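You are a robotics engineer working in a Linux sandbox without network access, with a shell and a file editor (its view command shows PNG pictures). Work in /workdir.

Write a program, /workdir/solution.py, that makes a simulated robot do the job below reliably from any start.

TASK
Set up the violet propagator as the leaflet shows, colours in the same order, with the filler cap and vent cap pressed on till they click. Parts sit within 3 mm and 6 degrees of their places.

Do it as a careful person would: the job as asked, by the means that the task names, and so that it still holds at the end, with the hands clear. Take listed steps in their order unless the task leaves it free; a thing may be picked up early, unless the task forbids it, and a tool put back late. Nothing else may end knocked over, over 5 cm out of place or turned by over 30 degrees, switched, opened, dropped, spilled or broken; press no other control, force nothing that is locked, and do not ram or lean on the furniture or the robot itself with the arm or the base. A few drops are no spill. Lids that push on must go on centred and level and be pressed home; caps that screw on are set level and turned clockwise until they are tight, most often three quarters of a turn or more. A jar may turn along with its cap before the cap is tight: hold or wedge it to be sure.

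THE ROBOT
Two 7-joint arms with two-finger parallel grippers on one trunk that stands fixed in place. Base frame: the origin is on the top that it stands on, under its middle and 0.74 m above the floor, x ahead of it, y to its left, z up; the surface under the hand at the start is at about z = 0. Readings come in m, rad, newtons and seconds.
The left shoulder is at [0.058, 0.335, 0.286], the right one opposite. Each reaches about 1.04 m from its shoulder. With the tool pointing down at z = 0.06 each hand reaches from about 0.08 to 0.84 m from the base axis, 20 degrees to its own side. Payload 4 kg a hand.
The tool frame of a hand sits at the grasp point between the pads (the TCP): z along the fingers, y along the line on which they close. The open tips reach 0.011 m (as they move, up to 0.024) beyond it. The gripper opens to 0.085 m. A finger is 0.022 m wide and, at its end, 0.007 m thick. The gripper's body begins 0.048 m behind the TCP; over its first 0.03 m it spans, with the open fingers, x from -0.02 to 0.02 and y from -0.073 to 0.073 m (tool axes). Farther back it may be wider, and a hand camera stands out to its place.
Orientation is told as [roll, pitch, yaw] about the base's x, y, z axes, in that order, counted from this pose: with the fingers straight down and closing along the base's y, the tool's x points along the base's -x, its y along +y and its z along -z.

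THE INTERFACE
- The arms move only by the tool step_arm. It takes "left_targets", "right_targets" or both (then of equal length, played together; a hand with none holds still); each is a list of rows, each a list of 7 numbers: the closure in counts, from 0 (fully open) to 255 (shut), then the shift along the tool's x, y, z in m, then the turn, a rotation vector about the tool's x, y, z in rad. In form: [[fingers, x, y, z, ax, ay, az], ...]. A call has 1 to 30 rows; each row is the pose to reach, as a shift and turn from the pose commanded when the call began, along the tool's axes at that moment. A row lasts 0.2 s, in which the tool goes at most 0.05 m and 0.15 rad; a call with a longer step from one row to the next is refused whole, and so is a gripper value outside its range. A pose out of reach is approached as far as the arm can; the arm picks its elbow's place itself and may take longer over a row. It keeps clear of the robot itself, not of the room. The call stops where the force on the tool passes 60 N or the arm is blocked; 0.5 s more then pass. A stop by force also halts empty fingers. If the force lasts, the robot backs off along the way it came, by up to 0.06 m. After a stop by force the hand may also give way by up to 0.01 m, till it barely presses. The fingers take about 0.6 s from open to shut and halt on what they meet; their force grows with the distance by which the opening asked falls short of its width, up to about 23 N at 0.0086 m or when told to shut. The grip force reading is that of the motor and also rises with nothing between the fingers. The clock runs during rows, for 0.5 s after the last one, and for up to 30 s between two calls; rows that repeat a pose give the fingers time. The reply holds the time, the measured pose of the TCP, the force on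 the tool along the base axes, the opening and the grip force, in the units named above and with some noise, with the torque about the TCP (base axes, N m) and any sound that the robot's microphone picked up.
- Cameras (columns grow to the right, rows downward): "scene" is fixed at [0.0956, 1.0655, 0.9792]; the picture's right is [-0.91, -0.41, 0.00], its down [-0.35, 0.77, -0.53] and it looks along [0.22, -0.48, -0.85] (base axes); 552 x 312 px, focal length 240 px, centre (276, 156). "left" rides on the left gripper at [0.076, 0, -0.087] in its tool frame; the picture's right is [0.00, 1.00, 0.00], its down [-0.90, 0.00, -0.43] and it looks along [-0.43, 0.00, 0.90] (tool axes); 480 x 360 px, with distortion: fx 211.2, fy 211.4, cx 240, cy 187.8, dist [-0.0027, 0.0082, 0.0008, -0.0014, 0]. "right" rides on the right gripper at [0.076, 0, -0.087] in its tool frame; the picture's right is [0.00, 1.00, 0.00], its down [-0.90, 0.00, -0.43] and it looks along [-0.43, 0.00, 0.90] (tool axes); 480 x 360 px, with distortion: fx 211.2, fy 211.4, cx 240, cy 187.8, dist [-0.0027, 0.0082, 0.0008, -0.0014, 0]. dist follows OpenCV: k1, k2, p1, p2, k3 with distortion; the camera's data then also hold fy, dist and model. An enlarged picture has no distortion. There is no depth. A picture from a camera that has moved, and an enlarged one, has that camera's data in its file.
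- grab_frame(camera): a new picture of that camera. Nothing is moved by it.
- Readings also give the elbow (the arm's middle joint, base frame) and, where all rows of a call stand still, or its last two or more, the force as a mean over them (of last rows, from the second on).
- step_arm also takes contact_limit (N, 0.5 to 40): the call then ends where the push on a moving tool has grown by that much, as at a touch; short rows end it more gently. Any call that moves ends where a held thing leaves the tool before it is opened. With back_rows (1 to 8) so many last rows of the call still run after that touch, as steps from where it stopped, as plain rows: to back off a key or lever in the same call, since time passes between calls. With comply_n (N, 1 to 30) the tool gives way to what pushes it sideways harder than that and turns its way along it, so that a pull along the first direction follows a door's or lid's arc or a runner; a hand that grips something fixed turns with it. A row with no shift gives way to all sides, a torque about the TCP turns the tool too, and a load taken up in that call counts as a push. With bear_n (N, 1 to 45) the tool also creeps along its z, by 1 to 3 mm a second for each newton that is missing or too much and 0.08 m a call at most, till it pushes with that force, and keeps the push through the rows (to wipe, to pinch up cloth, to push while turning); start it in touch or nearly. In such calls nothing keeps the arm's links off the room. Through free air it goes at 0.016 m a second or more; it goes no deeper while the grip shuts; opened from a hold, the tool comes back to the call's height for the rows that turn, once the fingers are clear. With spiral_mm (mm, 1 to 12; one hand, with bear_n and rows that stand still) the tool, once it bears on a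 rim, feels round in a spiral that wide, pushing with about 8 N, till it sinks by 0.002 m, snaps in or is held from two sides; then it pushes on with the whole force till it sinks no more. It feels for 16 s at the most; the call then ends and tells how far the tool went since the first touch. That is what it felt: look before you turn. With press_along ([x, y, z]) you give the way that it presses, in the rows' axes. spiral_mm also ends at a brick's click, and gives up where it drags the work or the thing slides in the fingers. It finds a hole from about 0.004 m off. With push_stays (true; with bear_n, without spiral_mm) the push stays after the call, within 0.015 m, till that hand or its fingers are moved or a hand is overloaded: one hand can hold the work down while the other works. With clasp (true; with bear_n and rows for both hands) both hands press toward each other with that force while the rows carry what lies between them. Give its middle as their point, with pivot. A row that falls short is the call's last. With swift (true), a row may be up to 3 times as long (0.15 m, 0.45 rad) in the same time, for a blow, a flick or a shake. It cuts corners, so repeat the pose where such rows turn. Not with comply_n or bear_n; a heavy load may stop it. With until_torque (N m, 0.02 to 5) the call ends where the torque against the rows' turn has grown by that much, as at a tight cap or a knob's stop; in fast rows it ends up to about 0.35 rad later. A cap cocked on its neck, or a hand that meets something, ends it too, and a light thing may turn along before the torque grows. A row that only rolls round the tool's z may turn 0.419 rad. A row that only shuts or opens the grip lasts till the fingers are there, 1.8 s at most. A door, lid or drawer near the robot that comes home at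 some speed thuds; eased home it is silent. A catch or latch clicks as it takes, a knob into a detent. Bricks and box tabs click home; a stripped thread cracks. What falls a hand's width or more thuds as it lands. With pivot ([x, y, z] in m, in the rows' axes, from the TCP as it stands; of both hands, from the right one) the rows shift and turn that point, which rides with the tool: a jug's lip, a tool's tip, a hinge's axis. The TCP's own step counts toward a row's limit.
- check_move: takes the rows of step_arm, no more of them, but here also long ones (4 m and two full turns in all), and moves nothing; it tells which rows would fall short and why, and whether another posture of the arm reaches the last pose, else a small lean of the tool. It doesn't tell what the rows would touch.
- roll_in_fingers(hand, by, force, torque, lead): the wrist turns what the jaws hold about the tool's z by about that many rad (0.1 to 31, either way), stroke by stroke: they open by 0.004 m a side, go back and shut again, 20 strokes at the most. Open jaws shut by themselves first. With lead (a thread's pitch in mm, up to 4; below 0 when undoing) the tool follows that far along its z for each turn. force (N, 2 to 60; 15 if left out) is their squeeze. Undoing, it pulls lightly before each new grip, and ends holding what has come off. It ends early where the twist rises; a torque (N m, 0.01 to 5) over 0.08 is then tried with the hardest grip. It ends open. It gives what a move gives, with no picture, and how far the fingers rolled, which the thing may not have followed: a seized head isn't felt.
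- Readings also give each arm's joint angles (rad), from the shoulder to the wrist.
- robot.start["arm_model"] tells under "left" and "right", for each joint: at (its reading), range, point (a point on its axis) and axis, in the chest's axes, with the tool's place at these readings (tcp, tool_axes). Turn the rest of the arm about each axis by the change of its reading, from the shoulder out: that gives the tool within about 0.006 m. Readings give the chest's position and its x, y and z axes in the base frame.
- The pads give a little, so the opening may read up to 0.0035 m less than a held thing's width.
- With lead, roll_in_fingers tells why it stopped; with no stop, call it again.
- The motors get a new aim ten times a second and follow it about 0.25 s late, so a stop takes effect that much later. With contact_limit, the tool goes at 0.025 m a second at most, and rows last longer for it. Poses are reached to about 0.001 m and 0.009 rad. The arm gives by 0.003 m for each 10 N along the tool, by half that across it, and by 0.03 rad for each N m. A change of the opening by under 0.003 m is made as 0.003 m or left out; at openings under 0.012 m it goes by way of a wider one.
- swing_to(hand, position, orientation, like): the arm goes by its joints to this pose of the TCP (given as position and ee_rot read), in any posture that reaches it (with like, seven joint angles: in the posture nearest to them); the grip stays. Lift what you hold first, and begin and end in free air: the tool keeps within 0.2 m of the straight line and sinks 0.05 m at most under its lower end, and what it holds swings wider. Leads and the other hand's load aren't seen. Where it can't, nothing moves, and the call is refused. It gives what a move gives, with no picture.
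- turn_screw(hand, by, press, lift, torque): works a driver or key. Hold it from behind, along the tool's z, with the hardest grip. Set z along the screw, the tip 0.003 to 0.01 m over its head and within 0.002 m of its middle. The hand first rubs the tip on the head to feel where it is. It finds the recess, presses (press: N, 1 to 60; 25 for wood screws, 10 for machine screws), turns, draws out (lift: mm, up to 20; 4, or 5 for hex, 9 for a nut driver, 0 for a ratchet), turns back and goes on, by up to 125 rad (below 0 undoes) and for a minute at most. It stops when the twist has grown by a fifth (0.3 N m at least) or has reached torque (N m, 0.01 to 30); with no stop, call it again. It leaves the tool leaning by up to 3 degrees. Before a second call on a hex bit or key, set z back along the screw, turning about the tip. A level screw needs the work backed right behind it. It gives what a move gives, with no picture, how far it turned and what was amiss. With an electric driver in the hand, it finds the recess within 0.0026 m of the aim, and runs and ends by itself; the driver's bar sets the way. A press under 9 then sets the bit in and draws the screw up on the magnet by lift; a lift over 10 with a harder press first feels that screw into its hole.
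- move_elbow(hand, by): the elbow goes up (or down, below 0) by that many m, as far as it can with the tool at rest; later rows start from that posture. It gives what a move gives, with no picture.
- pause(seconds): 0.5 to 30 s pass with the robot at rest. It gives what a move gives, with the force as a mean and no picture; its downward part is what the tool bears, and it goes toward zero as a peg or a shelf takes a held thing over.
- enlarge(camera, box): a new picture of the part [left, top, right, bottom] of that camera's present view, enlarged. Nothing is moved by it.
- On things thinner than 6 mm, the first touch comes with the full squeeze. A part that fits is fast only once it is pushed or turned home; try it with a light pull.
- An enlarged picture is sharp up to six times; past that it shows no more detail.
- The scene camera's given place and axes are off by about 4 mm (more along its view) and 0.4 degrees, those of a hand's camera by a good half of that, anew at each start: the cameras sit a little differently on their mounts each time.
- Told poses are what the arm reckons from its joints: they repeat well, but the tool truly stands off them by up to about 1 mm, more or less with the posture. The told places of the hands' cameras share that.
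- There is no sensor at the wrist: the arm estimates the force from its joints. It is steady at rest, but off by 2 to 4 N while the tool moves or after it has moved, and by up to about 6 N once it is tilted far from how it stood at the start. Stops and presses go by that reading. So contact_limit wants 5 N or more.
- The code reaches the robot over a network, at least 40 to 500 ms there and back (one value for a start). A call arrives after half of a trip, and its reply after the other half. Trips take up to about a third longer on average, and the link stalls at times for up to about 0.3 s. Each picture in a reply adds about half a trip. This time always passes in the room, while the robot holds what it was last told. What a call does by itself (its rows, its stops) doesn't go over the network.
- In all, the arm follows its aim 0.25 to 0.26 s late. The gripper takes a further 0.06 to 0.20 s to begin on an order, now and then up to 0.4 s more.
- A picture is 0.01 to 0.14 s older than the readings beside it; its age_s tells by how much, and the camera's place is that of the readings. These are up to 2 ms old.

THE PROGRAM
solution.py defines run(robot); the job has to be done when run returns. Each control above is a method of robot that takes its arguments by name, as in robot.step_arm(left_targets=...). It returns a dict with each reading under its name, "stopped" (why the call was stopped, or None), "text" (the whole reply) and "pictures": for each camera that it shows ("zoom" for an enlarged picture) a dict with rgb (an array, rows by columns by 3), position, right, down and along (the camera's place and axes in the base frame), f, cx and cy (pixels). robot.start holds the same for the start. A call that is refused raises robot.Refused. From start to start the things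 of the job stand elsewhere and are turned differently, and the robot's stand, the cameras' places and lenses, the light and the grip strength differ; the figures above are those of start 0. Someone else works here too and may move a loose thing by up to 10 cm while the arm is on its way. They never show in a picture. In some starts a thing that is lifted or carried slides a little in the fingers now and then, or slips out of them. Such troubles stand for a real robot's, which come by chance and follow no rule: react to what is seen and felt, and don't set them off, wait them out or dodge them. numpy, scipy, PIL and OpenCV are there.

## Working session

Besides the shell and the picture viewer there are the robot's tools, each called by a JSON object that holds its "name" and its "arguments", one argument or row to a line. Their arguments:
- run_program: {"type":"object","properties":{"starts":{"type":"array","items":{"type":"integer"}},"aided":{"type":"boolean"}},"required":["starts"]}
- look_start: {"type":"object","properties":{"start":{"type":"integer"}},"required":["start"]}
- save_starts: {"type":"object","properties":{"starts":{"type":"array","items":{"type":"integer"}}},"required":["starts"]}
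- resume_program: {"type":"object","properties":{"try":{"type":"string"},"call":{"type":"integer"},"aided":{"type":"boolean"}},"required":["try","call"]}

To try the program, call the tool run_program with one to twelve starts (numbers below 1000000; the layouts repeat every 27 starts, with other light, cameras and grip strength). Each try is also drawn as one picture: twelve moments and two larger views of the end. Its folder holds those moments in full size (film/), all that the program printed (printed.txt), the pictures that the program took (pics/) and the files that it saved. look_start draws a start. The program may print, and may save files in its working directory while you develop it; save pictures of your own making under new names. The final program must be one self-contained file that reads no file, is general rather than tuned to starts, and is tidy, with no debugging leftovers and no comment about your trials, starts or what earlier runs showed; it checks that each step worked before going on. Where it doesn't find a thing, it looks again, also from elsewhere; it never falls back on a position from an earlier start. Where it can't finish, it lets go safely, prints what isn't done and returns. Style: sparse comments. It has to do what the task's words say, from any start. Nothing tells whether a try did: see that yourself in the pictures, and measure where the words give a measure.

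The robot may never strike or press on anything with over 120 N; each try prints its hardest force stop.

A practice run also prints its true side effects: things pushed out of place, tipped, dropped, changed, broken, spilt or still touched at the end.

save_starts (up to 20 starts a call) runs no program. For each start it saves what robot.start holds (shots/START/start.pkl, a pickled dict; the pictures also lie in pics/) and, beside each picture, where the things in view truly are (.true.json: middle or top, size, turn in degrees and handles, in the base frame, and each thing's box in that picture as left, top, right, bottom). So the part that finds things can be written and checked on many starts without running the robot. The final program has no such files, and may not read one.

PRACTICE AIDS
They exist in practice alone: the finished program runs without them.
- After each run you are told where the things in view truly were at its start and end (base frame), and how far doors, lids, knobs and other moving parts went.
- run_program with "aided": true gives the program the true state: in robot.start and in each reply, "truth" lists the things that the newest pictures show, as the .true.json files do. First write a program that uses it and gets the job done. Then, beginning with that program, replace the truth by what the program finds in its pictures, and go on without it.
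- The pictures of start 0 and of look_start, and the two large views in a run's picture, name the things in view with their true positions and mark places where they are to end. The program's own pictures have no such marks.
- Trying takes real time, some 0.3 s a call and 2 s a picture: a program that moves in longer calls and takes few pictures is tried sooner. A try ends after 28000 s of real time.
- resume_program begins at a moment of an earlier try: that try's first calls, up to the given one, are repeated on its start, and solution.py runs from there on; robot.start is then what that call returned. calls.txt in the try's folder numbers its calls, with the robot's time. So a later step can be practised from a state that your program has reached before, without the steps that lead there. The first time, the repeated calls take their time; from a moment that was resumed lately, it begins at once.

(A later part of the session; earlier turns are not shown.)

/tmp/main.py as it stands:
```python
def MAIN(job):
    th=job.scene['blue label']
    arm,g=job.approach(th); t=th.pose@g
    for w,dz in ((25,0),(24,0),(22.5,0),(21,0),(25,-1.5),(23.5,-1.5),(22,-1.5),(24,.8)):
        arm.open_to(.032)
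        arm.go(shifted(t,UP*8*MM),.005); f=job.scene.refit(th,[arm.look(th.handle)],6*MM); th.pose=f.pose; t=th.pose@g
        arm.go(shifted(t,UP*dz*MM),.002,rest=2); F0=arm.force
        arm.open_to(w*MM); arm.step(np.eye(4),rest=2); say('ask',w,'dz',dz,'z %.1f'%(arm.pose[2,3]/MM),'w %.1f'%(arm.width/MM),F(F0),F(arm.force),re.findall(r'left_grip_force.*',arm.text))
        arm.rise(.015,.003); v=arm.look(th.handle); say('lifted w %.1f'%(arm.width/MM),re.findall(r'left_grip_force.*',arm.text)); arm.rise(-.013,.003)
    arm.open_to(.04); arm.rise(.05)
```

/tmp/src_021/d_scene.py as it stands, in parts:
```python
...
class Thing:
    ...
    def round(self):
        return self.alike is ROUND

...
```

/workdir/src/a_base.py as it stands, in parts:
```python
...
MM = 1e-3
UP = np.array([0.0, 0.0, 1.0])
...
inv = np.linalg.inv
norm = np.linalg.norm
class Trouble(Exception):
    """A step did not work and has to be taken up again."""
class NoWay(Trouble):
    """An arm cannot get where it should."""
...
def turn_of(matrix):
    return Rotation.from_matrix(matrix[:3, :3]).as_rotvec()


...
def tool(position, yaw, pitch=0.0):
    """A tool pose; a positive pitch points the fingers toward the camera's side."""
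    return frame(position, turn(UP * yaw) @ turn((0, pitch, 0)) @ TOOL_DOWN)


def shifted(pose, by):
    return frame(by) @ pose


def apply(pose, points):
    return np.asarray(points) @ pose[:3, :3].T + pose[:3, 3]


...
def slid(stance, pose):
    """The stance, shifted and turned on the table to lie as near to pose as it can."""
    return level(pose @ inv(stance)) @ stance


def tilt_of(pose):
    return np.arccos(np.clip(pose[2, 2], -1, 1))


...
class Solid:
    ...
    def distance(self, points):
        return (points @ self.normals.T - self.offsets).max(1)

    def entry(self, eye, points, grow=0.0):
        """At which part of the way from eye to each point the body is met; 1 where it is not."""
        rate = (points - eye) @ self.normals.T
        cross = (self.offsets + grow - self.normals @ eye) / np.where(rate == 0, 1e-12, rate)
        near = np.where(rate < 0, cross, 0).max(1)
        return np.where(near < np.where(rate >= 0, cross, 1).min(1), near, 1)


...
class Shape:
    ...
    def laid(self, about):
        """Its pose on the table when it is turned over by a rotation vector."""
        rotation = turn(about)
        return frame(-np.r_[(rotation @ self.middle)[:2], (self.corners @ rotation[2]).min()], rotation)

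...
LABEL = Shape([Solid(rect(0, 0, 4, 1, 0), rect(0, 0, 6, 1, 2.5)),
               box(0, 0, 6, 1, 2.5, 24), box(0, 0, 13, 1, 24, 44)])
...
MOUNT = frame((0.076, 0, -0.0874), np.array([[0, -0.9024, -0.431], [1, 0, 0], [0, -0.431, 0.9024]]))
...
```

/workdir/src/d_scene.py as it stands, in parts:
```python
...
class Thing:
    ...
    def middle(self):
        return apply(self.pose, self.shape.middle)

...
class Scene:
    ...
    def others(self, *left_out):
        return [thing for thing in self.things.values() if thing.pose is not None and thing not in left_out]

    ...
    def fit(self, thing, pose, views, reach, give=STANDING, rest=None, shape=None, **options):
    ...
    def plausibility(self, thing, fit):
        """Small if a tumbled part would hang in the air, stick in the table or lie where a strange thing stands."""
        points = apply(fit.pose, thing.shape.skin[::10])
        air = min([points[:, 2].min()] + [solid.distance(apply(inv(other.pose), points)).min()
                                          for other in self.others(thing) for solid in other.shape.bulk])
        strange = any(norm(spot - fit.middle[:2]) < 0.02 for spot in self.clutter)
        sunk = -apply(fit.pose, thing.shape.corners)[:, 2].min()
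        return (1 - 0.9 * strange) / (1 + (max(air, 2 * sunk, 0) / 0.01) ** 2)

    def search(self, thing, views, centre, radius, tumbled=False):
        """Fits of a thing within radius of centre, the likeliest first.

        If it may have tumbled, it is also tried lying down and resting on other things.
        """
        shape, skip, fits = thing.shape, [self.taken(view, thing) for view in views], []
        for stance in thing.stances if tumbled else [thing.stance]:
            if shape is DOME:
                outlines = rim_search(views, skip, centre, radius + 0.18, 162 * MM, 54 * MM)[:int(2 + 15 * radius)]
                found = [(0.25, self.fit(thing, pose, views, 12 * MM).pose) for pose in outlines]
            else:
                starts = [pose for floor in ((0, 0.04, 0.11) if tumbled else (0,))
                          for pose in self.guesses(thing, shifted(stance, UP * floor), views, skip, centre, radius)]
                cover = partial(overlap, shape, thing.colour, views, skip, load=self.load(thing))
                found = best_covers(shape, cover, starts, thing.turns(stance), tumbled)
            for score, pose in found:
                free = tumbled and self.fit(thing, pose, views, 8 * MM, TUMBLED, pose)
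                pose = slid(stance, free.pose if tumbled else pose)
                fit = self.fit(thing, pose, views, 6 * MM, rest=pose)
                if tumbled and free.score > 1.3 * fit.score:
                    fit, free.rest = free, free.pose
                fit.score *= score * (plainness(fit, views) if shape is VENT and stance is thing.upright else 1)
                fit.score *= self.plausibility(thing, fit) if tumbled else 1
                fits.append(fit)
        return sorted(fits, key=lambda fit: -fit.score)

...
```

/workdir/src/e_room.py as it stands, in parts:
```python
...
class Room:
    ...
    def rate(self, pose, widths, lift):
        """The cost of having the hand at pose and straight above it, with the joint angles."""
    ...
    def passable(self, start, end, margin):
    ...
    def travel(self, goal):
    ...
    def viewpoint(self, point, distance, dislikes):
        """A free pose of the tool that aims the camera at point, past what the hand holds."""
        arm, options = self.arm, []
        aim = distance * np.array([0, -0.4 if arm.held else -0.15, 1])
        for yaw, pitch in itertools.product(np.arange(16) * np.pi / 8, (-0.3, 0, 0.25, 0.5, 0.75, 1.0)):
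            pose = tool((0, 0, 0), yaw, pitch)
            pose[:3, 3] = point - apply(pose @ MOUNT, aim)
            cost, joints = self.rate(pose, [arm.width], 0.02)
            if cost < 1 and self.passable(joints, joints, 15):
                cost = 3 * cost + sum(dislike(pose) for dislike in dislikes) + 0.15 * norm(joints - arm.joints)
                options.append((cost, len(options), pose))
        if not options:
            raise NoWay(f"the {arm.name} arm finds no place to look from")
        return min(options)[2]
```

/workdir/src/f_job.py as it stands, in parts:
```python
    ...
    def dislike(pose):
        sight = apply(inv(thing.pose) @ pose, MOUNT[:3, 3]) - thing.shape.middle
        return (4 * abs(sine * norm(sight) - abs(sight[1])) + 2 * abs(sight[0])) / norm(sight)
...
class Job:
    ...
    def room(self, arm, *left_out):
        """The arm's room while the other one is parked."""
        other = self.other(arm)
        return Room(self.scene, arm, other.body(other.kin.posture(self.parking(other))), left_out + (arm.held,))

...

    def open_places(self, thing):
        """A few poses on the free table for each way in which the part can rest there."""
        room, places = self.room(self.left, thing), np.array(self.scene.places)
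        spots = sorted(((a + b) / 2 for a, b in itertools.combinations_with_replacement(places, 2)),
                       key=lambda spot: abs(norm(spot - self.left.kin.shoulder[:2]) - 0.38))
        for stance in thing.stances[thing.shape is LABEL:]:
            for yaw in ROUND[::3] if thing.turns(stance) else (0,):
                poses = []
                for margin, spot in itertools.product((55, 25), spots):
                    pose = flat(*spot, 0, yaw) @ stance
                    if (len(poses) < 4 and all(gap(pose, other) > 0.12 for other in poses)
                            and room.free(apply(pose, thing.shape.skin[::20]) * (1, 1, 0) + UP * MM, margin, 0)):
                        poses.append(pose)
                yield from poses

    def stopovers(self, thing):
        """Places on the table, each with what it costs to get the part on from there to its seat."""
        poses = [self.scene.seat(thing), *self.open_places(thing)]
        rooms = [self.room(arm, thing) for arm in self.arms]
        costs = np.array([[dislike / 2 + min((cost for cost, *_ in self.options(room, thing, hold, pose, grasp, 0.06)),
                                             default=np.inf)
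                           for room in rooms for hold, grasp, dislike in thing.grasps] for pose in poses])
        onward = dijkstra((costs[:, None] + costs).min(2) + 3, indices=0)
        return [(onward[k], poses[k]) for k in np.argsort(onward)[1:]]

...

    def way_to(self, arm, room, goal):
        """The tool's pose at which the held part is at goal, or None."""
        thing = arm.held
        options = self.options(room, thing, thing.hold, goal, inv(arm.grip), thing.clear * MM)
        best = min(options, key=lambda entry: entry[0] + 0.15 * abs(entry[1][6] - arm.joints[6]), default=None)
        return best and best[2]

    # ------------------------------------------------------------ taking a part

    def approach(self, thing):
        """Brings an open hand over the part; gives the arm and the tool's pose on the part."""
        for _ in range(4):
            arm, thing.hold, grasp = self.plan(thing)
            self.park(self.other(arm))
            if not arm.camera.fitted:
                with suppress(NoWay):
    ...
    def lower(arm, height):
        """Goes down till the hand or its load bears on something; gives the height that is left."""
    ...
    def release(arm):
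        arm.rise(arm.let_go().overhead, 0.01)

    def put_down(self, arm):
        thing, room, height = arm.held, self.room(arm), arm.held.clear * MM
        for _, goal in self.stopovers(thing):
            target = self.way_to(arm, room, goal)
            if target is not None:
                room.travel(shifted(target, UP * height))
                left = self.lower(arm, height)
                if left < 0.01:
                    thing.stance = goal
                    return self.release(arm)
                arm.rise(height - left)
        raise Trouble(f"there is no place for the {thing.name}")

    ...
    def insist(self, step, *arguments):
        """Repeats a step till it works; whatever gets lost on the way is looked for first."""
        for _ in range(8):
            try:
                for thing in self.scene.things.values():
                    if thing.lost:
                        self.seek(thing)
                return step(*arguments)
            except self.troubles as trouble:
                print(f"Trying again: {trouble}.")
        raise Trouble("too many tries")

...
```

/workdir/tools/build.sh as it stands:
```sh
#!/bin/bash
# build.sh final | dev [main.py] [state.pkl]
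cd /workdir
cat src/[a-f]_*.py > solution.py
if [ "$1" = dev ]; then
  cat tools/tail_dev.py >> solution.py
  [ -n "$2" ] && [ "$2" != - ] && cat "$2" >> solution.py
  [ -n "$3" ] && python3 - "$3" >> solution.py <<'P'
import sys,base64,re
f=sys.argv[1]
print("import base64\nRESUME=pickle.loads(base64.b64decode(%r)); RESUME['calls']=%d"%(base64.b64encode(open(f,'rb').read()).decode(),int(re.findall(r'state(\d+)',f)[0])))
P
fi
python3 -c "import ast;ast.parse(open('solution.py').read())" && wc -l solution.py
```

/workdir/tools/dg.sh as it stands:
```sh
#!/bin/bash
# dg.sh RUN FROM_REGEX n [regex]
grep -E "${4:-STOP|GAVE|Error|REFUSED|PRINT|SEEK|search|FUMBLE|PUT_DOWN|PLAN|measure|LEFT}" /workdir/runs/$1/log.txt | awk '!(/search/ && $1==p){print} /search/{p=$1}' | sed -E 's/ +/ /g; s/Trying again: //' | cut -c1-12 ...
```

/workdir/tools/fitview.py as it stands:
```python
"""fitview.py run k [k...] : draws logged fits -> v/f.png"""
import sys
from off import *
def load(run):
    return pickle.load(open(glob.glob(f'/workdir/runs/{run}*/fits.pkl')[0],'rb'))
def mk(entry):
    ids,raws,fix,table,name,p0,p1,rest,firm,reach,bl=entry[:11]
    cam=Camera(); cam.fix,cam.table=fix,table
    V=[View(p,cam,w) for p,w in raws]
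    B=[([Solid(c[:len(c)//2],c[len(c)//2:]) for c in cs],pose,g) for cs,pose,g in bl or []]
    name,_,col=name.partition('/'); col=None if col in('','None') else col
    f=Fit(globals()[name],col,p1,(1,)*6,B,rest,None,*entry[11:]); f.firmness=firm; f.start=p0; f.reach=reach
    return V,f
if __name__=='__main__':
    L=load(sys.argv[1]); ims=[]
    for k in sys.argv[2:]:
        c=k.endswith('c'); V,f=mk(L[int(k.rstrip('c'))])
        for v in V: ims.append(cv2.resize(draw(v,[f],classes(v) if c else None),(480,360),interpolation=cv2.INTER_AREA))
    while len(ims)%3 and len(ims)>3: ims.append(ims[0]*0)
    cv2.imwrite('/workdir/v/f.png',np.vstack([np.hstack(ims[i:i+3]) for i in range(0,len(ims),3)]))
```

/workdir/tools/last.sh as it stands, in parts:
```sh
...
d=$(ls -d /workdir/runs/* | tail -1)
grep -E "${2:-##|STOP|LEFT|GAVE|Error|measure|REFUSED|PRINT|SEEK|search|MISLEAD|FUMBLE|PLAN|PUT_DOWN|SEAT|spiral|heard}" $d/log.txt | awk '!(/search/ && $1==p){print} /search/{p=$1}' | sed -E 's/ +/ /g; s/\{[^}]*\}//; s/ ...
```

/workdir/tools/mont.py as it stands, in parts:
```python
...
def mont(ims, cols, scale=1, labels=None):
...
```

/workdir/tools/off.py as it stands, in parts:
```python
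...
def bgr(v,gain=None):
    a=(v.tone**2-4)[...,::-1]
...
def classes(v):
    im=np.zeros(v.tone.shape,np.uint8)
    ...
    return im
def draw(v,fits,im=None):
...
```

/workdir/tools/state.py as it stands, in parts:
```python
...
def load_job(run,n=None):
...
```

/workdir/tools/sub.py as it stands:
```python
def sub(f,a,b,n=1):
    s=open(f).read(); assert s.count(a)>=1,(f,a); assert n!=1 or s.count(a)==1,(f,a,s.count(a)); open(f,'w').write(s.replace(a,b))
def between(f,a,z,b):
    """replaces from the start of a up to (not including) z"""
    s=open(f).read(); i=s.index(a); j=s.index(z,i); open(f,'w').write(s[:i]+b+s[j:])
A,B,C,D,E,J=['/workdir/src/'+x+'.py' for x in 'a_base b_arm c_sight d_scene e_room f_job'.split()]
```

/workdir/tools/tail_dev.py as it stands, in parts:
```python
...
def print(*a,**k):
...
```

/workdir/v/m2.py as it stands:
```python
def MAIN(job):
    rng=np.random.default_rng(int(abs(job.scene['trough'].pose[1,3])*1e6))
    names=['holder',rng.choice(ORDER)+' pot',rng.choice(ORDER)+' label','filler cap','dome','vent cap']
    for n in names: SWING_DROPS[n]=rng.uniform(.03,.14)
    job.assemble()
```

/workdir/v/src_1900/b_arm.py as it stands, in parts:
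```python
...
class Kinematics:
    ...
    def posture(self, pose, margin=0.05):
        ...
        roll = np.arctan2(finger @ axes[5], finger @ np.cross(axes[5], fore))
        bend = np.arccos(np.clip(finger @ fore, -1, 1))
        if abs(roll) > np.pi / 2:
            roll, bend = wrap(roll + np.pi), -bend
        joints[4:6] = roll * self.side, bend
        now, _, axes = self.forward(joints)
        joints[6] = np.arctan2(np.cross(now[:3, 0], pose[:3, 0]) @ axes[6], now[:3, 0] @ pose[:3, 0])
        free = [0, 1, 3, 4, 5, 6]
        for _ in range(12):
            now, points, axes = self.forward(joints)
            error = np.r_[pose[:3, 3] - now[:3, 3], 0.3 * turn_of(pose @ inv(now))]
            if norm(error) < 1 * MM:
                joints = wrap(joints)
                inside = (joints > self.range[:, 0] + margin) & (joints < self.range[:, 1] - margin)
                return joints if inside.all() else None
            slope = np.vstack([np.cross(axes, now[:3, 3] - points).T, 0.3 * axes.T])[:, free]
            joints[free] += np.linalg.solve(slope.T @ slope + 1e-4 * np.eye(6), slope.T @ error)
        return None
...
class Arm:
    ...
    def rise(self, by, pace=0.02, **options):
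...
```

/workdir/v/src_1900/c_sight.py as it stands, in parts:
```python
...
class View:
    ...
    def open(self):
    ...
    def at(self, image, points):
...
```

```bash
cd /workdir; awk '$1>=270 && $1<=290' runs/036_start168/log.txt | grep -vE "holder sup|STATE" | sed -E 's/ +/ /g; s/\{[^}]*\}//; s/ at \[[^]]*\] [-0-9.]+//' | cut -c1-150 | head -30; awk '$1>=360 && $1<=373' runs/036_start168/log.txt | grep -E "LEFT|SEAT"; tools/dg.sh 036_start168 "FUMBLE dome" 20
```

```text
 270 582.5 fit#314 pink label sup 0.82 col 0.99 chg [-0.1,-1.2,-0.5][-0.,-0.4,-0.5] 
 270 582.5 fit#315 pink label sup 0.83 col 0.99 chg [-0.1,-1.7,-0.8][0.9,-0.4,-0.4] 
 270 582.5 GRIP pink label [-0.6,-0.3,1.2] [0.,-0.,0.7]
 276 595.2 fit#316 pink label sup 0.70 col 0.88 chg [-0.1,-0.8,-0.2][-0.9,0.2,0.] seat [0.2,-2.1,35.2][-0.7,0.4,0.]
 276 595.2 fit#317 pink label sup 0.79 col 0.89 chg [-0.1,-1.6,-0.7][1.,0.2,0.3] seat [0.2,-2.8,34.8][1.2,0.5,0.3]
 276 595.2 GRIP pink label [-1.3,0.,1.9] [-0.,1.,-0.4]
 276 595.2 measure#318 holder score 0.60 sup 0.85 col 0.96 tilt 0 chg [-1.1,0.7,-0.4][-0.2,0.2,-0.2]
 278 598.9 fit#326 pink label sup 0.94 col 0.92 chg [-0.,0.3,-0.1][1.2,0.,0.1] seat [0.1,0.8,19.1][1.2,0.1,0.]
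 278 598.9 fit#327 pink label sup 0.94 col 0.95 chg [0.,2.2,-0.3][8.,-0.1,0.4] seat [0.1,2.6,18.9][8.,-0.,0.4]
 278 598.9 GRIP pink label [-0.2,0.,0.3] [-0.,1.2,-0.1]
 280 600.4 fit#329 pink label sup 0.94 col 0.85 chg [-0.,0.,-0.1][0.9,0.,-0.] seat [-0.3,0.2,16.2][0.7,0.,0.]
 280 600.4 fit#330 pink label sup 0.95 col 0.89 chg [-0.,1.8,-0.2][7.3,0.1,-0.3] seat [-0.3,2.,16.][7.,0.1,-0.2]
 280 600.4 GRIP pink label [-0.3,-0.,0.4] [0.,0.9,0.]
 281 603.4 l step_arm  moved [0.,-0.4,-5.] z 99.9 F [0.5,0.2,1.5] w 26.0 TOUCH8
 281 603.4 LEFT 11.4 of 16.4 pink label
 282 604.7 PRINT Trying again: the pink label cannot be set in as it is held.
 282 604.7 PUT_DOWN left
 287 620.4 l step_arm  moved [0.,-0.5,-26.9] z 35.4 F [0.,-0.4,1.6] w 26.0 
 288 624.0 l step_arm  moved [-0.4,0.1,-11.4] z 24.0 F [-0.5,-0.8,1.4] w 26.0 TOUCH14
 288 624.0 LEFT -3.3 of 35.0 pink label
 290 626.6 PRINT Trying again: no hand can get at the pink label.
 290 626.6 SEEK pink label
 367  800.5   LEFT -1.0 of 19.0 pink label
 373  809.1   SEAT pink label True
 607 1490.5 FUMBLE dome at [349.,673.,171.]
 608 1496.3 STOP step_arm [337.9,656.8,137.6] [348.8,672.4,271.2] w 40.0
 609 1496.3 PRINT the dome is not where it was.
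 609 1496.3 SEEK dome
 613 1501.9 search#757 dome score 0.02 sup 0.60 col 1.00 at [345.7,671.,-5.8] 4.8 tilt 1 free
 618 1521.7 search#776 dome score 0.03 sup 0.62 col 1.00 at [346.6,666.7,-0.] 4.2 tilt 0 
 620 1526.7 search#794 dome score 0.03 sup 0.60 col 1.00 at [346.4,666.5,-0.] 4.2 tilt 0 
 622 1533.7 search#812 dome score 0.03 sup 0.62 col 1.00 at [346.2,666.4,-0.1] 4.3 tilt 0 
 624 1542.7 search#830 dome score 0.03 sup 0.62 col 1.00 at [346.,666.5,-0.2] 4.3 tilt 0 
 626 1554.9 search#848 dome score 0.03 sup 0.64 col 1.00 at [346.5,666.4,-0.] 4.3 tilt 0 
 651 1610.3 search#-1 dome score 0.04 sup 0.66 col 1.00 at [346.,666.1,-0.4] 4.5 tilt 0 
 656 1636.1 search#867 dome score 0.02 sup 0.73 col 1.00 at [346.7,666.4,-5.] 4.9 tilt 2 free
 659 1646.8 search#884 dome score 0.03 sup 0.62 col 1.00 at [349.1,665.8,-0.] 4.6 tilt 0 
 662 1664.3 search#902 dome score 0.03 sup 0.61 col 1.00 at [346.4,666.,-0.] 4.5 tilt 0 
 664 1669.8 search#920 dome score 0.03 sup 0.62 col 1.00 at [346.4,666.1,-0.1] 4.3 tilt 0 
 666 1677.6 search#938 dome score 0.03 sup 0.63 col 1.00 at [346.5,666.1,-0.1] 4.3 tilt 0 
 668 1685.8 search#956 dome score 0.03 sup 0.64 col 1.00 at [346.3,666.2,-0.1] 4.3 tilt 0 
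 672 1705.8 search#983 dome score 0.00 sup 0.40 col 1.00 at [-151.5,-725.2,-1.2] 87.8 tilt 3 free
 674 1708.3 search#1001 dome score 0.00 sup 0.43 col 1.00 at [-151.,-737.2,-4.8] 91.7 tilt 2 free
 676 1711.9 search#1011 dome score 0.00 sup 0.42 col 1.00 at [-151.7,-725.9,-1.6] 87.6 tilt 2 free
```

```bash
cd /workdir/tools; python3 - <<'E'
exec(open('/workdir/tools/sub.py').read())
between(D,'''        points = apply(fit.pose, thing.shape.skin[::10])''','''    def search(''','''        points, bottom = apply(fit.pose, thing.shape.skin[::10]), apply(fit.pose, thing.shape.corners)[:, 2].min()
        air = min([bottom] + [solid.distance(apply(inv(other.pose), points)).min()
                              for other in self.others(thing) for solid in other.shape.bulk])
        strange = any(norm(spot - fit.middle[:2]) < 0.02 for spot in self.clutter)
        return (1 - 0.9 * strange) / (1 + (max(air, -2 * bottom, 0) / 0.01) ** 2)

''')
between(E,'''        arm, options = self.arm, []
        aim''',''' min(options)[2]''','''        arm, options = self.arm, []
        for aim in np.outer((1, 1.3, 1.7), (0, -0.4 if arm.held else -0.15, 1)) * distance:
            for yaw, pitch in itertools.product(np.arange(16) * np.pi / 8, (-0.3, 0, 0.25, 0.5, 0.75, 1.0)):
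                pose = tool((0, 0, 0), yaw, pitch)
                pose[:3, 3] = point - apply(pose @ MOUNT, aim)
                cost, joints = self.rate(pose, [arm.width], 0.02)
                if cost < 1 and self.passable(joints, joints, 15):
                    cost = 3 * cost + sum(dislike(pose) for dislike in dislikes) + 0.15 * norm(joints - arm.joints)
                    options.append((cost, len(options), pose))
            if options:
                return''')
s=open(E).read(); s=s.rstrip('\n')+'\n        raise NoWay(f"the {arm.name} arm finds no place to look from")\n'; open(E,'w').write(s)
between(J,'''        """The tool's pose at which the held part is at goal, or None."""''','''    # ------------------------------------------------------------ taking''','''        """The tool's pose at which the held part is at goal, or None if it cannot come within a short drop of that."""
        thing, drop = arm.held, UP * 4 * MM
        options = self.options(room, thing, thing.hold, shifted(goal, drop), inv(arm.grip), thing.clear * MM)
        best = min(options, key=lambda entry: entry[0] + 0.15 * abs(entry[1][6] - arm.joints[6]), default=None)
        return best and shifted(best[2], -drop)

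''')
sub(J,'''    def open_places(self, thing):
        """A few poses on the free table for each way in which the part can rest there."""''','''    def open_places(self, thing, stances):
        """A few poses of the part on the free table for each of the stances."""''')
sub(J,'''for stance in thing.stances[thing.shape is LABEL:]:''','''for stance in stances:''')
sub(J,'''*self.open_places(thing)]''','''*self.open_places(thing, thing.stances[thing.shape is LABEL:])]''')
between(J,'''        for _, goal in self.stopovers(thing):
            target''','''        raise Trouble(f"there is no place''','''        as_held = self.open_places(thing, [thing.shape.laid(turn_of(arm.pose @ arm.grip))])
        for goal in itertools.chain((pose for _, pose in self.stopovers(thing)), as_held):
            target = self.way_to(arm, room, goal)
            if target is not None:
                room.travel(shifted(target, UP * height))
                left = self.lower(arm, height)
                if left < 0.01:
                    self.release(arm)
                    thing.stance, thing.pose = goal, slid(goal, thing.pose)
                    return
                arm.rise(height - left)
''')
sub(J,'''        for _ in range(8):
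            try:''','''        for _ in range(12):
            try:''')
E
tail -18 ../src/e_room.py; cat > t3.py <<'E'
from state import *
import time
def first(J):
    a=J.left; th=a.held; room=J.room(a); t=time.time()
    for k,(c,g) in enumerate(J.stopovers(th)):
        if J.way_to(a,room,g) is not None: print(th.name,k,round(c,1),'tilt %.0f'%np.degrees(tilt_of(g)),g[:2,3].round(2),'%.0fs'%(time.time()-t)); break
    else: print('none')
    print('as held',[J.way_to(a,room,g) is not None for g in J.open_places(th,[th.shape.laid(turn_of(a.pose@a.grip))])])
for run,n in (('036_start165',268),('036_start168',471),('036_start168',486)): first(load_job(run,n))
E
python3 t3.py | cut -c1-200
```

```text
                arm.swing(joints)
        if gap(arm.pose, goal) > 4 * MM:
            arm.go(goal)

    def viewpoint(self, point, distance, dislikes):
        """A free pose of the tool that aims the camera at point, past what the hand holds."""
        arm, options = self.arm, []
        for aim in np.outer((1, 1.3, 1.7), (0, -0.4 if arm.held else -0.15, 1)) * distance:
            for yaw, pitch in itertools.product(np.arange(16) * np.pi / 8, (-0.3, 0, 0.25, 0.5, 0.75, 1.0)):
                pose = tool((0, 0, 0), yaw, pitch)
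                pose[:3, 3] = point - apply(pose @ MOUNT, aim)
                cost, joints = self.rate(pose, [arm.width], 0.02)
                if cost < 1 and self.passable(joints, joints, 15):
                    cost = 3 * cost + sum(dislike(pose) for dislike in dislikes) + 0.15 * norm(joints - arm.joints)
                    options.append((cost, len(options), pose))
            if options:
                return min(options)[2]
        raise NoWay(f"the {arm.name} arm finds no place to look from")
pink label 3 8.6 tilt 90 [0.26 0.68] 1s
as held [True, True, True, True, True, True, True, True, True, True, True, True, True, True, False, False, True, False, False, False, True, False, False, False, False, True, False, False, True, True, 
filler cap 11 13.5 tilt 90 [ 0.19 -0.03] 21s
as held [True, True, True, True]
filler cap 11 13.5 tilt 90 [ 0.19 -0.03] 21s
as held [True, True, True, True]
```

```bash
cd /workdir/tools; python3 - <<'E'
exec(open('/workdir/tools/sub.py').read())
between(J,'''        """The tool's pose at which the held part is at goal, or None if''','''    # ------------------------------------------------------------ taking''','''        """The tool's pose at which the held part is at goal, or None if it cannot even come near."""
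        thing = arm.held
        for short in (0 * UP, 4 * MM * UP):
            options = list(self.options(room, thing, thing.hold, shifted(goal, short), inv(arm.grip), thing.clear * MM))
            if options:
                return shifted(min(options, key=lambda entry: entry[0] + 0.15 * abs(entry[1][6] - arm.joints[6]))[2], -short)
        return None

''')
E
python3 t3.py | cut -c1-100; cd ..;  tools/build.sh dev v/m2.py
```

```text
pink label 3 8.6 tilt 90 [0.26 0.68] 1s
as held [True, True, True, True, True, True, True, True, True, True, True, True, True, True, False, 
filler cap 11 13.5 tilt 90 [ 0.19 -0.03] 21s
as held [True, True, True, True]
filler cap 11 13.5 tilt 90 [ 0.19 -0.03] 21s
as held [True, True, True, True]
2101 solution.py
```

{"name": "run_program", "arguments": {
  "starts": [169,170,171]
}}

```text
start 169: the program ran to its end; ended at 676 s after 319 calls; force stops 0; side effects: none; picture: runs/037_start169/film.png
truly, at the start (base frame, m): water trough middle [0.444, 0.561, 0.024], turned -91.0 degrees; pot holder middle [0.214, 0.713, 0.034], turned 55.0 degrees; pink pot middle [0.276, 0.319, 0.037], turned 88.0 degrees; pink plant label middle [0.428, 0.271, 0.03], turned -83.0 degrees; blue pot middle [0.564, 0.224, 0.037], turned 35.0 degrees; blue plant label middle [0.419, 0.35, 0.03], turned -83.0 degrees; yellow pot middle [0.152, 0.261, 0.037], turned 55.0 degrees; yellow plant label middle [0.433, 0.231, 0.03], turned -83.0 degrees; purple pot middle [0.299, 0.22, 0.037], turned -61.0 degrees; purple plant label middle [0.422, 0.311, 0.03], turned -83.0 degrees; clear dome middle [0.481, 1.019, 0.048], turned 7.0 degrees; filler cap middle [0.174, 0.376, 0.008], turned -101.0 degrees; vent cap middle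 [0.319, 0.457, 0.007], turned 109.0 degrees; hanger hook middle [0.395, 0.015, 0.071], turned -90.0 degrees; hook block middle [0.395, 0.015, 0.01], turned -90.0 degrees; ant moat middle [0.285, 0.015, 0.013], turned -90.0 degrees
truly, at the end (base frame, m): water trough middle [0.444, 0.561, 0.024], turned -91.0 degrees; pot holder middle [0.444, 0.56, 0.038], turned -90.0 degrees; pink pot middle [0.459, 0.677, 0.048], turned 129.0 degrees; pink plant label middle [0.409, 0.678, 0.066], turned -91.0 degrees; blue pot middle [0.458, 0.607, 0.048], turned 74.0 degrees; blue plant label middle [0.433, 0.43, 0.066], turned -85.0 degrees; yellow pot middle [0.458, 0.512, 0.048], turned 29.0 degrees; yellow plant label middle [0.433, 0.231, 0.03], turned -83.0 degrees; purple pot middle [0.458, 0.442, 0.048], turned 27.0 degrees; purple plant label middle [0.422, 0.311, 0.03], turned -83.0 degrees; clear dome middle [0.481, 1.019, 0.048], turned 7.0 degrees; filler cap middle [0.174, 0.376, 0.008], turned -101.0 degrees; vent cap middle [0.319, 0.457, 0.007], turned 109.0 degrees; nectar dish middle [0.35, -0.37, 0.048], turned -90.0 degrees
Trying again: the holder is not where it was.
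Trying again: the yellow pot is not where it was.
Trying again: the blue label is not where it was.
Trying again: no hand can get at the blue label.
Trying again: no hand can get at the blue label.
Trying again: no hand can get at the blue label.
Trying again: no hand can get at the blue label.
Trying again: no hand can get at the blue label.
Trying again: no hand can get at the blue label.
Trying again: no hand can get at the blue label.
Trying again: no hand can get at the blue label.
Trying again: no hand can get at the blue label.
Trying again: no hand can get at the blue label.
Trying again: no hand can get at the blue label.
Not in place: blue label, yellow label, purple label, filler cap, dome, vent cap.

start 170: the program ran to its end; ended at 2039 s after 698 calls; force stops 0; side effects: none; picture: runs/037_start170/film.png
truly, at the start (base frame, m): water trough middle [0.395, 0.308, 0.024], turned -89.0 degrees; pot holder middle [0.304, 0.548, 0.034], turned 0.0 degrees; pink pot middle [0.197, -0.029, 0.037], turned 77.0 degrees; pink plant label middle [0.445, -0.03, 0.03], turned -106.0 degrees; blue pot middle [0.173, 0.217, 0.037], turned -178.0 degrees; blue plant label middle [0.468, 0.047, 0.03], turned -106.0 degrees; yellow pot middle [0.257, 0.312, 0.037], turned 118.0 degrees; yellow plant label middle [0.434, -0.068, 0.03], turned -106.0 degrees; purple pot middle [0.299, 0.026, 0.037], turned 143.0 degrees; purple plant label middle [0.455, 0.009, 0.03], turned -106.0 degrees; clear dome middle [0.25, 0.735, 0.048], turned 19.0 degrees; filler cap middle [0.29, 0.158, 0.008], turned -81.0 degrees; vent cap middle [0.23, 0.436, 0.007], turned 76.0 degrees; label stand middle [0.45, -0.01, 0.011], turned -106.0 degrees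; hanger hook middle [0.345, -0.235, 0.071], turned -90.0 degrees; hook block middle [0.345, -0.235, 0.01], turned -90.0 degrees
truly, at the end (base frame, m): water trough middle [0.395, 0.308, 0.024], turned -89.0 degrees; pot holder middle [0.395, 0.309, 0.038], turned -89.0 degrees; pink pot middle [0.172, 0.029, 0.027], turned -126.0 degrees; pink plant label middle [0.445, -0.03, 0.03], turned -106.0 degrees; blue pot middle [0.173, 0.217, 0.037], turned -178.0 degrees; blue plant label middle [0.468, 0.047, 0.03], turned -106.0 degrees; yellow pot middle [0.257, 0.312, 0.037], turned 118.0 degrees; yellow plant label middle [0.434, -0.068, 0.03], turned -106.0 degrees; purple pot middle [0.264, 0.126, 0.027], turned -45.0 degrees; purple plant label middle [0.455, 0.009, 0.03], turned -106.0 degrees; clear dome middle [0.25, 0.735, 0.048], turned 19.0 degrees; filler cap middle [0.29, 0.158, 0.008], turned -81.0 degrees; vent cap middle [0.23, 0.436, 0.007], turned 76.0 degrees; hanger hook middle [0.345, -0.235, 0.071], turned -90.0 degrees
Trying again: the holder is not where it was.
Trying again: the pink pot is not where it was.
Trying again: the pink pot is nowhere to be seen.
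Trying again: the pink pot is nowhere to be seen.
Trying again: the pink pot is nowhere to be seen.
Trying again: the pink pot is nowhere to be seen.
Trying again: the pink pot is nowhere to be seen.
Trying again: the pink pot is nowhere to be seen.
Trying again: the pink pot is nowhere to be seen.
Trying again: the pink pot is nowhere to be seen.
Trying again: the pink pot is nowhere to be seen.
Trying again: the pink pot is nowhere to be seen.
Trying again: the pink pot is nowhere to be seen.
Not in place: pink pot, blue pot, yellow pot, purple pot, pink label, blue label, yellow label, purple label, filler cap, dome, vent cap.

start 171: the program ran to its end; ended at 3160 s after 1220 calls; force stops 0; side effects: none; picture: runs/037_start171/film.png
truly, at the start (base frame, m): water trough middle [0.331, 0.65, 0.024], turned -94.0 degrees; pot holder middle [0.193, 0.924, 0.034], turned -4.0 degrees; pink pot middle [0.166, 0.33, 0.037], turned -63.0 degrees; pink plant label middle [0.36, 0.342, 0.03], turned -79.0 degrees; blue pot middle [0.188, 0.43, 0.037], turned -157.0 degrees; blue plant label middle [0.344, 0.42, 0.03], turned -79.0 degrees; yellow pot middle [0.474, 0.341, 0.037], turned -174.0 degrees; yellow plant label middle [0.368, 0.303, 0.03], turned -79.0 degrees; purple pot middle [0.232, 0.231, 0.037], turned -176.0 degrees; purple plant label middle [0.351, 0.381, 0.03], turned -79.0 degrees; clear dome middle [0.372, 1.081, 0.048], turned 8.0 degrees; filler cap middle [0.14, 0.586, 0.008], turned -100.0 degrees; vent cap middle [0.192, 0.516, 0.007], turned 164.0 degrees; propagator leaflet middle [0.537, 0.652, 0.133], turned -90.0 degrees; label stand middle [0.356, 0.361, 0.011], turned -79.0 degrees; hanger hook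 middle [0.295, 0.115, 0.071], turned -90.0 degrees
truly, at the end (base frame, m): water trough middle [0.331, 0.65, 0.024], turned -94.0 degrees; pot holder middle [0.33, 0.652, 0.038], turned -94.0 degrees; pink pot middle [0.354, 0.768, 0.048], turned 91.0 degrees; pink plant label middle [0.303, 0.772, 0.066], turned -94.0 degrees; blue pot middle [0.347, 0.699, 0.048], turned -122.0 degrees; blue plant label middle [0.298, 0.702, 0.066], turned -94.0 degrees; yellow pot middle [0.341, 0.603, 0.048], turned -43.0 degrees; yellow plant label middle [0.291, 0.605, 0.066], turned -95.0 degrees; purple pot middle [0.335, 0.532, 0.048], turned 121.0 degrees; purple plant label middle [0.285, 0.537, 0.066], turned -95.0 degrees; clear dome middle [0.331, 0.65, 0.088], turned 86.0 degrees; filler cap middle [0.296, 0.654, 0.052], turned 104.0 degrees; vent cap middle [0.331, 0.65, 0.134], turned 133.0 degrees; nectar dish middle [0.25, -0.27, 0.048], turned -90.0 degrees
Trying again: the holder is not where it was.
Trying again: the yellow pot is not where it was.
Trying again: the yellow label is not where it was.
Trying again: the filler cap is not where it was.
Trying again: the dome is not where it was.
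Trying again: the vent cap is not where it was.
Trying again: the trough is not where it was.
Trying again: the trough is not where it was.
Trying again: the trough is nowhere to be seen.
Trying again: the trough is nowhere to be seen.
Trying again: the trough is nowhere to be seen.
Trying again: the trough is nowhere to be seen.
Trying again: the trough is nowhere to be seen.
Trying again: the trough is nowhere to be seen.
Trying again: the trough is nowhere to be seen.
Trying again: the trough is nowhere to be seen.
The propagator is set up.
```

```bash
cd /workdir; tools/dg.sh 037_start169 "FUMBLE blue label" 10; echo; tools/dg.sh 037_start170 "FUMBLE pink" 20; echo; tools/dg.sh 037_start171 "FUMBLE vent" 400 | grep -vE "score 0.0[01]" | head -44
```

```text
 244 475.9 FUMBLE blue label at [435.,451.,106.]
 245 480.3 STOP step_arm [418.,349.1,154.4] [435.4,450.2,157.] w 8.1
 246 480.3 PRINT the blue label is not where it was.
 246 480.3 SEEK blue label
 249 482.8 search#298 blue label score 0.02 sup 0.57 col 0.55 at [431.2,444.8,104.3] 86.6 tilt 9 free
 251 488.8 search#308 blue label score 0.35 sup 0.84 col 0.85 at [433.,428.5,45.6] -84.1 tilt 2 free
 255 501.1 search#318 blue label score 0.28 sup 0.78 col 0.87 at [432.3,427.5,43.3] -87.3 tilt 3 free
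 257 505.2 search#332 blue label score 0.26 sup 0.76 col 0.88 at [431.5,428.2,44.8] -85.2 tilt 2 free
 257 505.2 PRINT no hand can get at the blue label.
 257 505.2 SEEK blue label

 106 241.8 FUMBLE pink pot at [282.,21.,96.]
 107 246.4 STOP step_arm [197.7,-30.7,153.8] [282.5,20.5,154.1] w 57.9
 108 246.4 PRINT the pink pot is not where it was.
 108 246.4 SEEK pink pot
 111 249.2 search#133 pink pot score 0.06 sup 0.83 col 0.16 at [191.4,-2.8,19.8] 122.9 tilt 72 free
 114 258.7 search#154 pink pot score 0.04 sup 0.80 col 0.19 at [190.9,-3.9,17.6] 120.8 tilt 77 
 119 277.3 search#170 pink pot score 0.00 sup 0.33 col 0.19 at [189.3,40.3,17.7] -126.4 tilt 77 
 143 320.4 search#-1 pink pot score 0.01 sup 0.42 col 0.11 at [313.6,-492.1,17.6] 32.4 tilt 77 
 146 335.2 search#190 pink pot score 0.03 sup 0.57 col 0.22 at [286.,-284.3,17.6] 11.9 tilt 77 
 151 346.9 search#208 pink pot score 0.00 sup 0.28 col 0.16 at [258.1,-294.7,17.6] 9.1 tilt 77 
 156 359.8 search#218 pink pot score 0.02 sup 0.58 col 0.24 at [340.2,-729.5,-0.] 110.2 tilt 0 
 159 369.9 search#246 pink pot score 0.03 sup 0.73 col 0.16 at [186.9,6.5,54.8] 124.4 tilt 143 
 161 377.1 search#258 pink pot score 0.02 sup 0.44 col 0.24 at [149.7,13.2,17.6] 13.0 tilt 77 
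 164 392.4 search#276 pink pot score 0.01 sup 0.42 col 0.20 at [196.8,39.2,17.5] -136.0 tilt 77 
 166 407.3 search#290 pink pot score 0.01 sup 0.57 col 0.12 at [325.6,-819.8,0.] 110.9 tilt 0 
 168 409.8 search#311 pink pot score 0.00 sup 0.47 col 0.24 at [365.6,-714.9,38.6] 52.3 tilt 66 free
 170 414.0 search#338 pink pot score 0.02 sup 0.57 col 0.24 at [366.6,-754.9,54.8] -91.3 tilt 143 
 175 432.2 search#354 pink pot score 0.01 sup 0.50 col 0.18 at [352.4,-461.6,55.] 57.6 tilt 143 
 177 438.2 search#368 pink pot score 0.01 sup 0.59 col 0.05 at [379.3,-786.8,15.9] -148.8 tilt 77 
 180 451.8 search#392 pink pot score 0.01 sup 0.41 col 0.21 at [378.8,-411.2,55.4] -97.8 tilt 143 

 481 938.4 FUMBLE vent cap at [222.,559.,140.]
 482 942.8 STOP step_arm [188.,522.,154.1] [219.5,566.6,168.2] w 43.5
 483 942.8 PRINT the vent cap is not where it was.
 483 942.8 SEEK vent cap
 486 945.5 search#645 vent cap score 0.48 sup 0.97 col 0.76 at [215.5,559.4,-0.1] 154.6 tilt 0 
 490 959.0 search#659 vent cap score 0.49 sup 0.90 col 0.86 at [216.1,559.2,-0.2] 160.4 tilt 0 
 492 963.5 search#673 vent cap score 0.47 sup 0.88 col 0.89 at [216.3,559.1,-0.1] 158.9 tilt 0 
 492 963.5 PLAN vent cap left hold 0 yaw 144 pitch 26 inpart 26 1.3s
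 496 973.7 measure#686 vent cap score 0.69 sup 0.89 col 0.94 at [216.4,559.3,0.8] 159.4 tilt 0 chg [0.1,-0.2,0.8][0.,-0.,0.5]
 506 986.1 PRINT the trough is not where it was.
 506 986.1 SEEK trough
 509 991.6 search#693 trough score 0.37 sup 0.76 col 1.00 at [330.1,650.3,0.] 85.1 tilt 0 
 515 1022.0 search#695 trough score 0.24 sup 0.69 col 1.00 at [329.9,650.3,0.1] 85.2 tilt 0 
 517 1024.0 search#696 trough score 0.28 sup 0.72 col 1.00 at [329.8,650.3,0.1] 85.2 tilt 0 
 520 1039.8 search#697 trough score 0.27 sup 0.72 col 1.00 at [329.7,650.5,0.2] 85.1 tilt 0 
 523 1044.5 PRINT the trough is not where it was.
 523 1044.5 SEEK trough
 606 1256.9 PRINT the trough is nowhere to be seen.
 606 1256.9 SEEK trough
 632 1327.3 search#710 trough score 0.28 sup 0.74 col 1.00 at [328.3,652.2,0.4] -94.1 tilt 0 
 647 1390.9 search#718 trough score 0.13 sup 0.56 col 1.00 at [334.4,658.1,-0.2] 83.8 tilt 0 
 651 1410.3 search#720 trough score 0.26 sup 0.70 col 1.00 at [329.6,650.,0.1] 85.3 tilt 0 
 666 1455.7 PRINT the trough is nowhere to be seen.
 666 1455.7 SEEK trough
 724 1600.0 search#734 trough score 0.02 sup 0.34 col 1.00 at [336.7,721.3,0.] 86.0 tilt 0 
 727 1606.0 search#736 trough score 0.35 sup 0.78 col 1.00 at [329.6,649.7,-0.] -94.8 tilt 0 
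 733 1627.9 search#742 trough score 0.21 sup 0.65 col 1.00 at [428.9,535.9,0.] 176.0 tilt 0 
 739 1648.9 search#744 trough score 0.02 sup 0.35 col 1.00 at [425.7,567.7,0.] -170.6 tilt 0 
 742 1655.1 PRINT the trough is nowhere to be seen.
 742 1655.1 SEEK trough
 779 1738.8 search#-1 trough score 0.13 sup 0.62 col 1.00 at [329.1,652.4,0.2] 85.5 tilt 0 
 806 1831.0 search#754 trough score 0.39 sup 0.77 col 1.00 at [331.7,649.,0.] -94.8 tilt 0 
 808 1835.7 search#755 trough score 0.08 sup 0.52 col 1.00 at [332.7,649.2,-0.1] -94.6 tilt 0 
 824 1888.7 PRINT the trough is nowhere to be seen.
 824 1888.7 SEEK trough
 875 2026.5 search#769 trough score 0.08 sup 0.50 col 1.00 at [433.,536.,0.] 176.2 tilt 0 
 879 2036.9 search#770 trough score 0.18 sup 0.62 col 1.00 at [329.8,650.3,0.6] -95.2 tilt 0 
 881 2043.7 search#772 trough score 0.18 sup 0.64 col 1.00 at [329.8,650.,0.7] -95.0 tilt 0 
 884 2060.0 search#775 trough score 0.02 sup 0.37 col 1.00 at [429.,533.1,0.] 175.1 tilt 0 
 888 2080.1 search#778 trough score 0.23 sup 0.68 col 1.00 at [333.5,651.3,0.] 85.7 tilt 0 
 897 2104.8 PRINT the trough is nowhere to be seen.
 897 2104.8 SEEK trough
 938 2209.9 search#787 trough score 0.16 sup 0.65 col 1.00 at [453.3,768.,0.] -174.8 tilt 0 
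 941 2216.3 search#788 trough score 0.05 sup 0.39 col 1.00 at [320.5,561.8,0.3] 85.1 tilt 0 
```

```bash
cd /workdir; grep -E "^ *(50[0-6]|52[1-3]) " runs/037_start171/log.txt | grep -E "fit#|GRIP" | sed -E 's/ +/ /g' | cut -c1-140; tail -22 runs/037_start171/log.txt | grep -E "dome sup|LEFT|snap"| sed -E 's/ +/ /g' | cut -c1-140; grep -hE "fit#.* dome sup" runs/0{29,3}*/log.txt | grep -v "seat \[[-0-9.]*,[-0-9.]*,[1-9][0-9]" | awk '{print $6}' | sort -n | xargs | cut -c1-900
```

```text
 502 980.6 fit#688 vent cap sup 0.96 col 0.88 at [215.7,558.7,36.5] 160.6 chg [-0.2,0.1,0.2][-0.2,-0.3,0.] 
 502 980.6 fit#689 vent cap sup 0.96 col 0.88 at [215.7,558.7,36.5] 160.6 chg [-0.2,0.1,0.2][-0.2,-0.3,0.] 
 502 980.6 GRIP vent cap [0.3,0.,-0.1] [0.1,-0.4,0.]
 506 986.1 fit#690 vent cap sup 0.94 col 0.88 at [327.8,649.,189.1] 115.7 chg [0.,-0.,-0.1][-0.,-0.1,0.] seat [-0.,1.5,61.8][0.2,-0.3,30.3]
 506 986.1 fit#691 vent cap sup 0.94 col 0.88 at [327.8,649.,189.1] 115.6 chg [0.1,-0.,-0.2][-0.,-0.2,-0.1] seat [-0.,1.5,61.8][0.2,-0.3,30.
 506 986.1 GRIP vent cap [-0.1,0.,0.1] [0.,-0.1,-0.]
 506 986.1 fit#692 dome sup 0.00 col 1.00 at [329.3,648.9,40.] 85.4 chg [-0.,-0.,0.][0.,0.,0.] seat [0.4,0.4,0.][-0.,0.,-179.9]
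 523 1044.5 fit#698 vent cap sup 0.95 col 0.87 at [329.2,649.9,189.2] -49.9 chg [0.1,-0.,-0.1][-0.2,-0.6,0.] seat [-0.3,0.9,61.9][-0.3,-0.1,
 523 1044.5 fit#699 vent cap sup 0.95 col 0.87 at [329.2,649.9,189.2] -49.9 chg [0.1,-0.,-0.1][-0.2,-0.6,0.1] seat [-0.3,0.9,61.9][-0.4,-0.1
 523 1044.5 GRIP vent cap [-0.1,0.,0.] [0.,-0.6,-0.]
 523 1044.5 fit#700 dome sup 0.00 col 1.00 at [330.1,650.,40.] 85.2 chg [0.,-0.,0.][0.,0.,-0.] seat [0.4,0.5,-0.2][0.,-0.1,-179.9]
1211 3132.8 fit#891 dome sup 0.95 col 1.00 at [329.7,649.2,40.] 85.3 chg [-0.3,0.3,-0.][0.,-0.,0.] seat [0.7,0.1,-0.5][-0.,0.,-179.9]
1214 3139.7 LEFT 2.3 of 14.3 vent cap
1215 3142.5 l step_arm {'contact_limit': 30} moved [0.2,0.6,-1.2] z 157.0 F [-1.5,-4.8,21.7] w 37.1 heard: snap
0.00 0.00 0.21 0.22 0.31 0.39 0.50 0.56 0.61 0.61 0.66 0.67 0.68 0.68 0.68 0.68 0.68 0.70 0.70 0.70 0.70 0.70 0.70 0.71 0.71 0.71 0.72 0.73 0.73 0.73 0.73 0.73 0.74 0.74 0.74 0.75 0.75 0.75 0.75 0.75 0.76 0.76 0.76 0.76 0.77 0.77 0.77 0.77 0.78 0.78 0.78 0.79 0.79 0.80 0.81 0.82 0.82 0.82 0.83 0.84 0.84 0.84 0.84 0.85 0.85 0.85 0.85 0.85 0.86 0.86 0.88 0.88 0.95
```

```bash
cd /workdir; awk '$1>=523 && $1<=560' runs/037_start171/log.txt | grep -E "search|SWEEP|PUT|REFU" | sed -E 's/ +/ /g' | cut -c1-100 | head -12; ls runs/037_start171/state5* | xargs -n1 basename | xargs;  cd tools; python3 - <<'E'
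from state import *
from fitview import load,mk
L=load('037_start171'); ims=[]
V,f=mk(L[703]); print(L[703][0]); ims+=[draw(v,[f]) for v in V[:2]]
V,f=mk(L[706]); print(L[706][0]); ims+=[draw(v,[f]) for v in V[-1:]]
L=load('037_start170'); V,f=mk(L[170]); ims+=[bgr(V[1]),classes(V[1]),bgr(V[2])]
cv2.imwrite('/workdir/v/f.png',mont(ims,3,.85))
v=V[1]; p=np.array([[.183,.012,.04]]); t=v.at(v.tint,p)[0]-v.camera.table; print(t[0]-t[1],t[2]-t[1],v.camera.table)
E
```

```text
 528 1062.3 search#701 trough score 0.00 sup 0.27 col 1.00 at [238.4,643.7,-0.] 121.4 tilt 0 
 531 1077.3 search#702 trough score 0.00 sup 0.28 col 1.00 at [242.2,638.4,-0.] 121.6 tilt 0 
 534 1092.5 search#703 trough score 0.00 sup 0.24 col 1.00 at [242.2,638.4,0.] 121.5 tilt 0 
state502.pkl state520.pkl
[528, 531, 534]
[596, 598, 606]
0.21554184 0.55840254 [4.6173277 4.4152484 4.126574 ]
```

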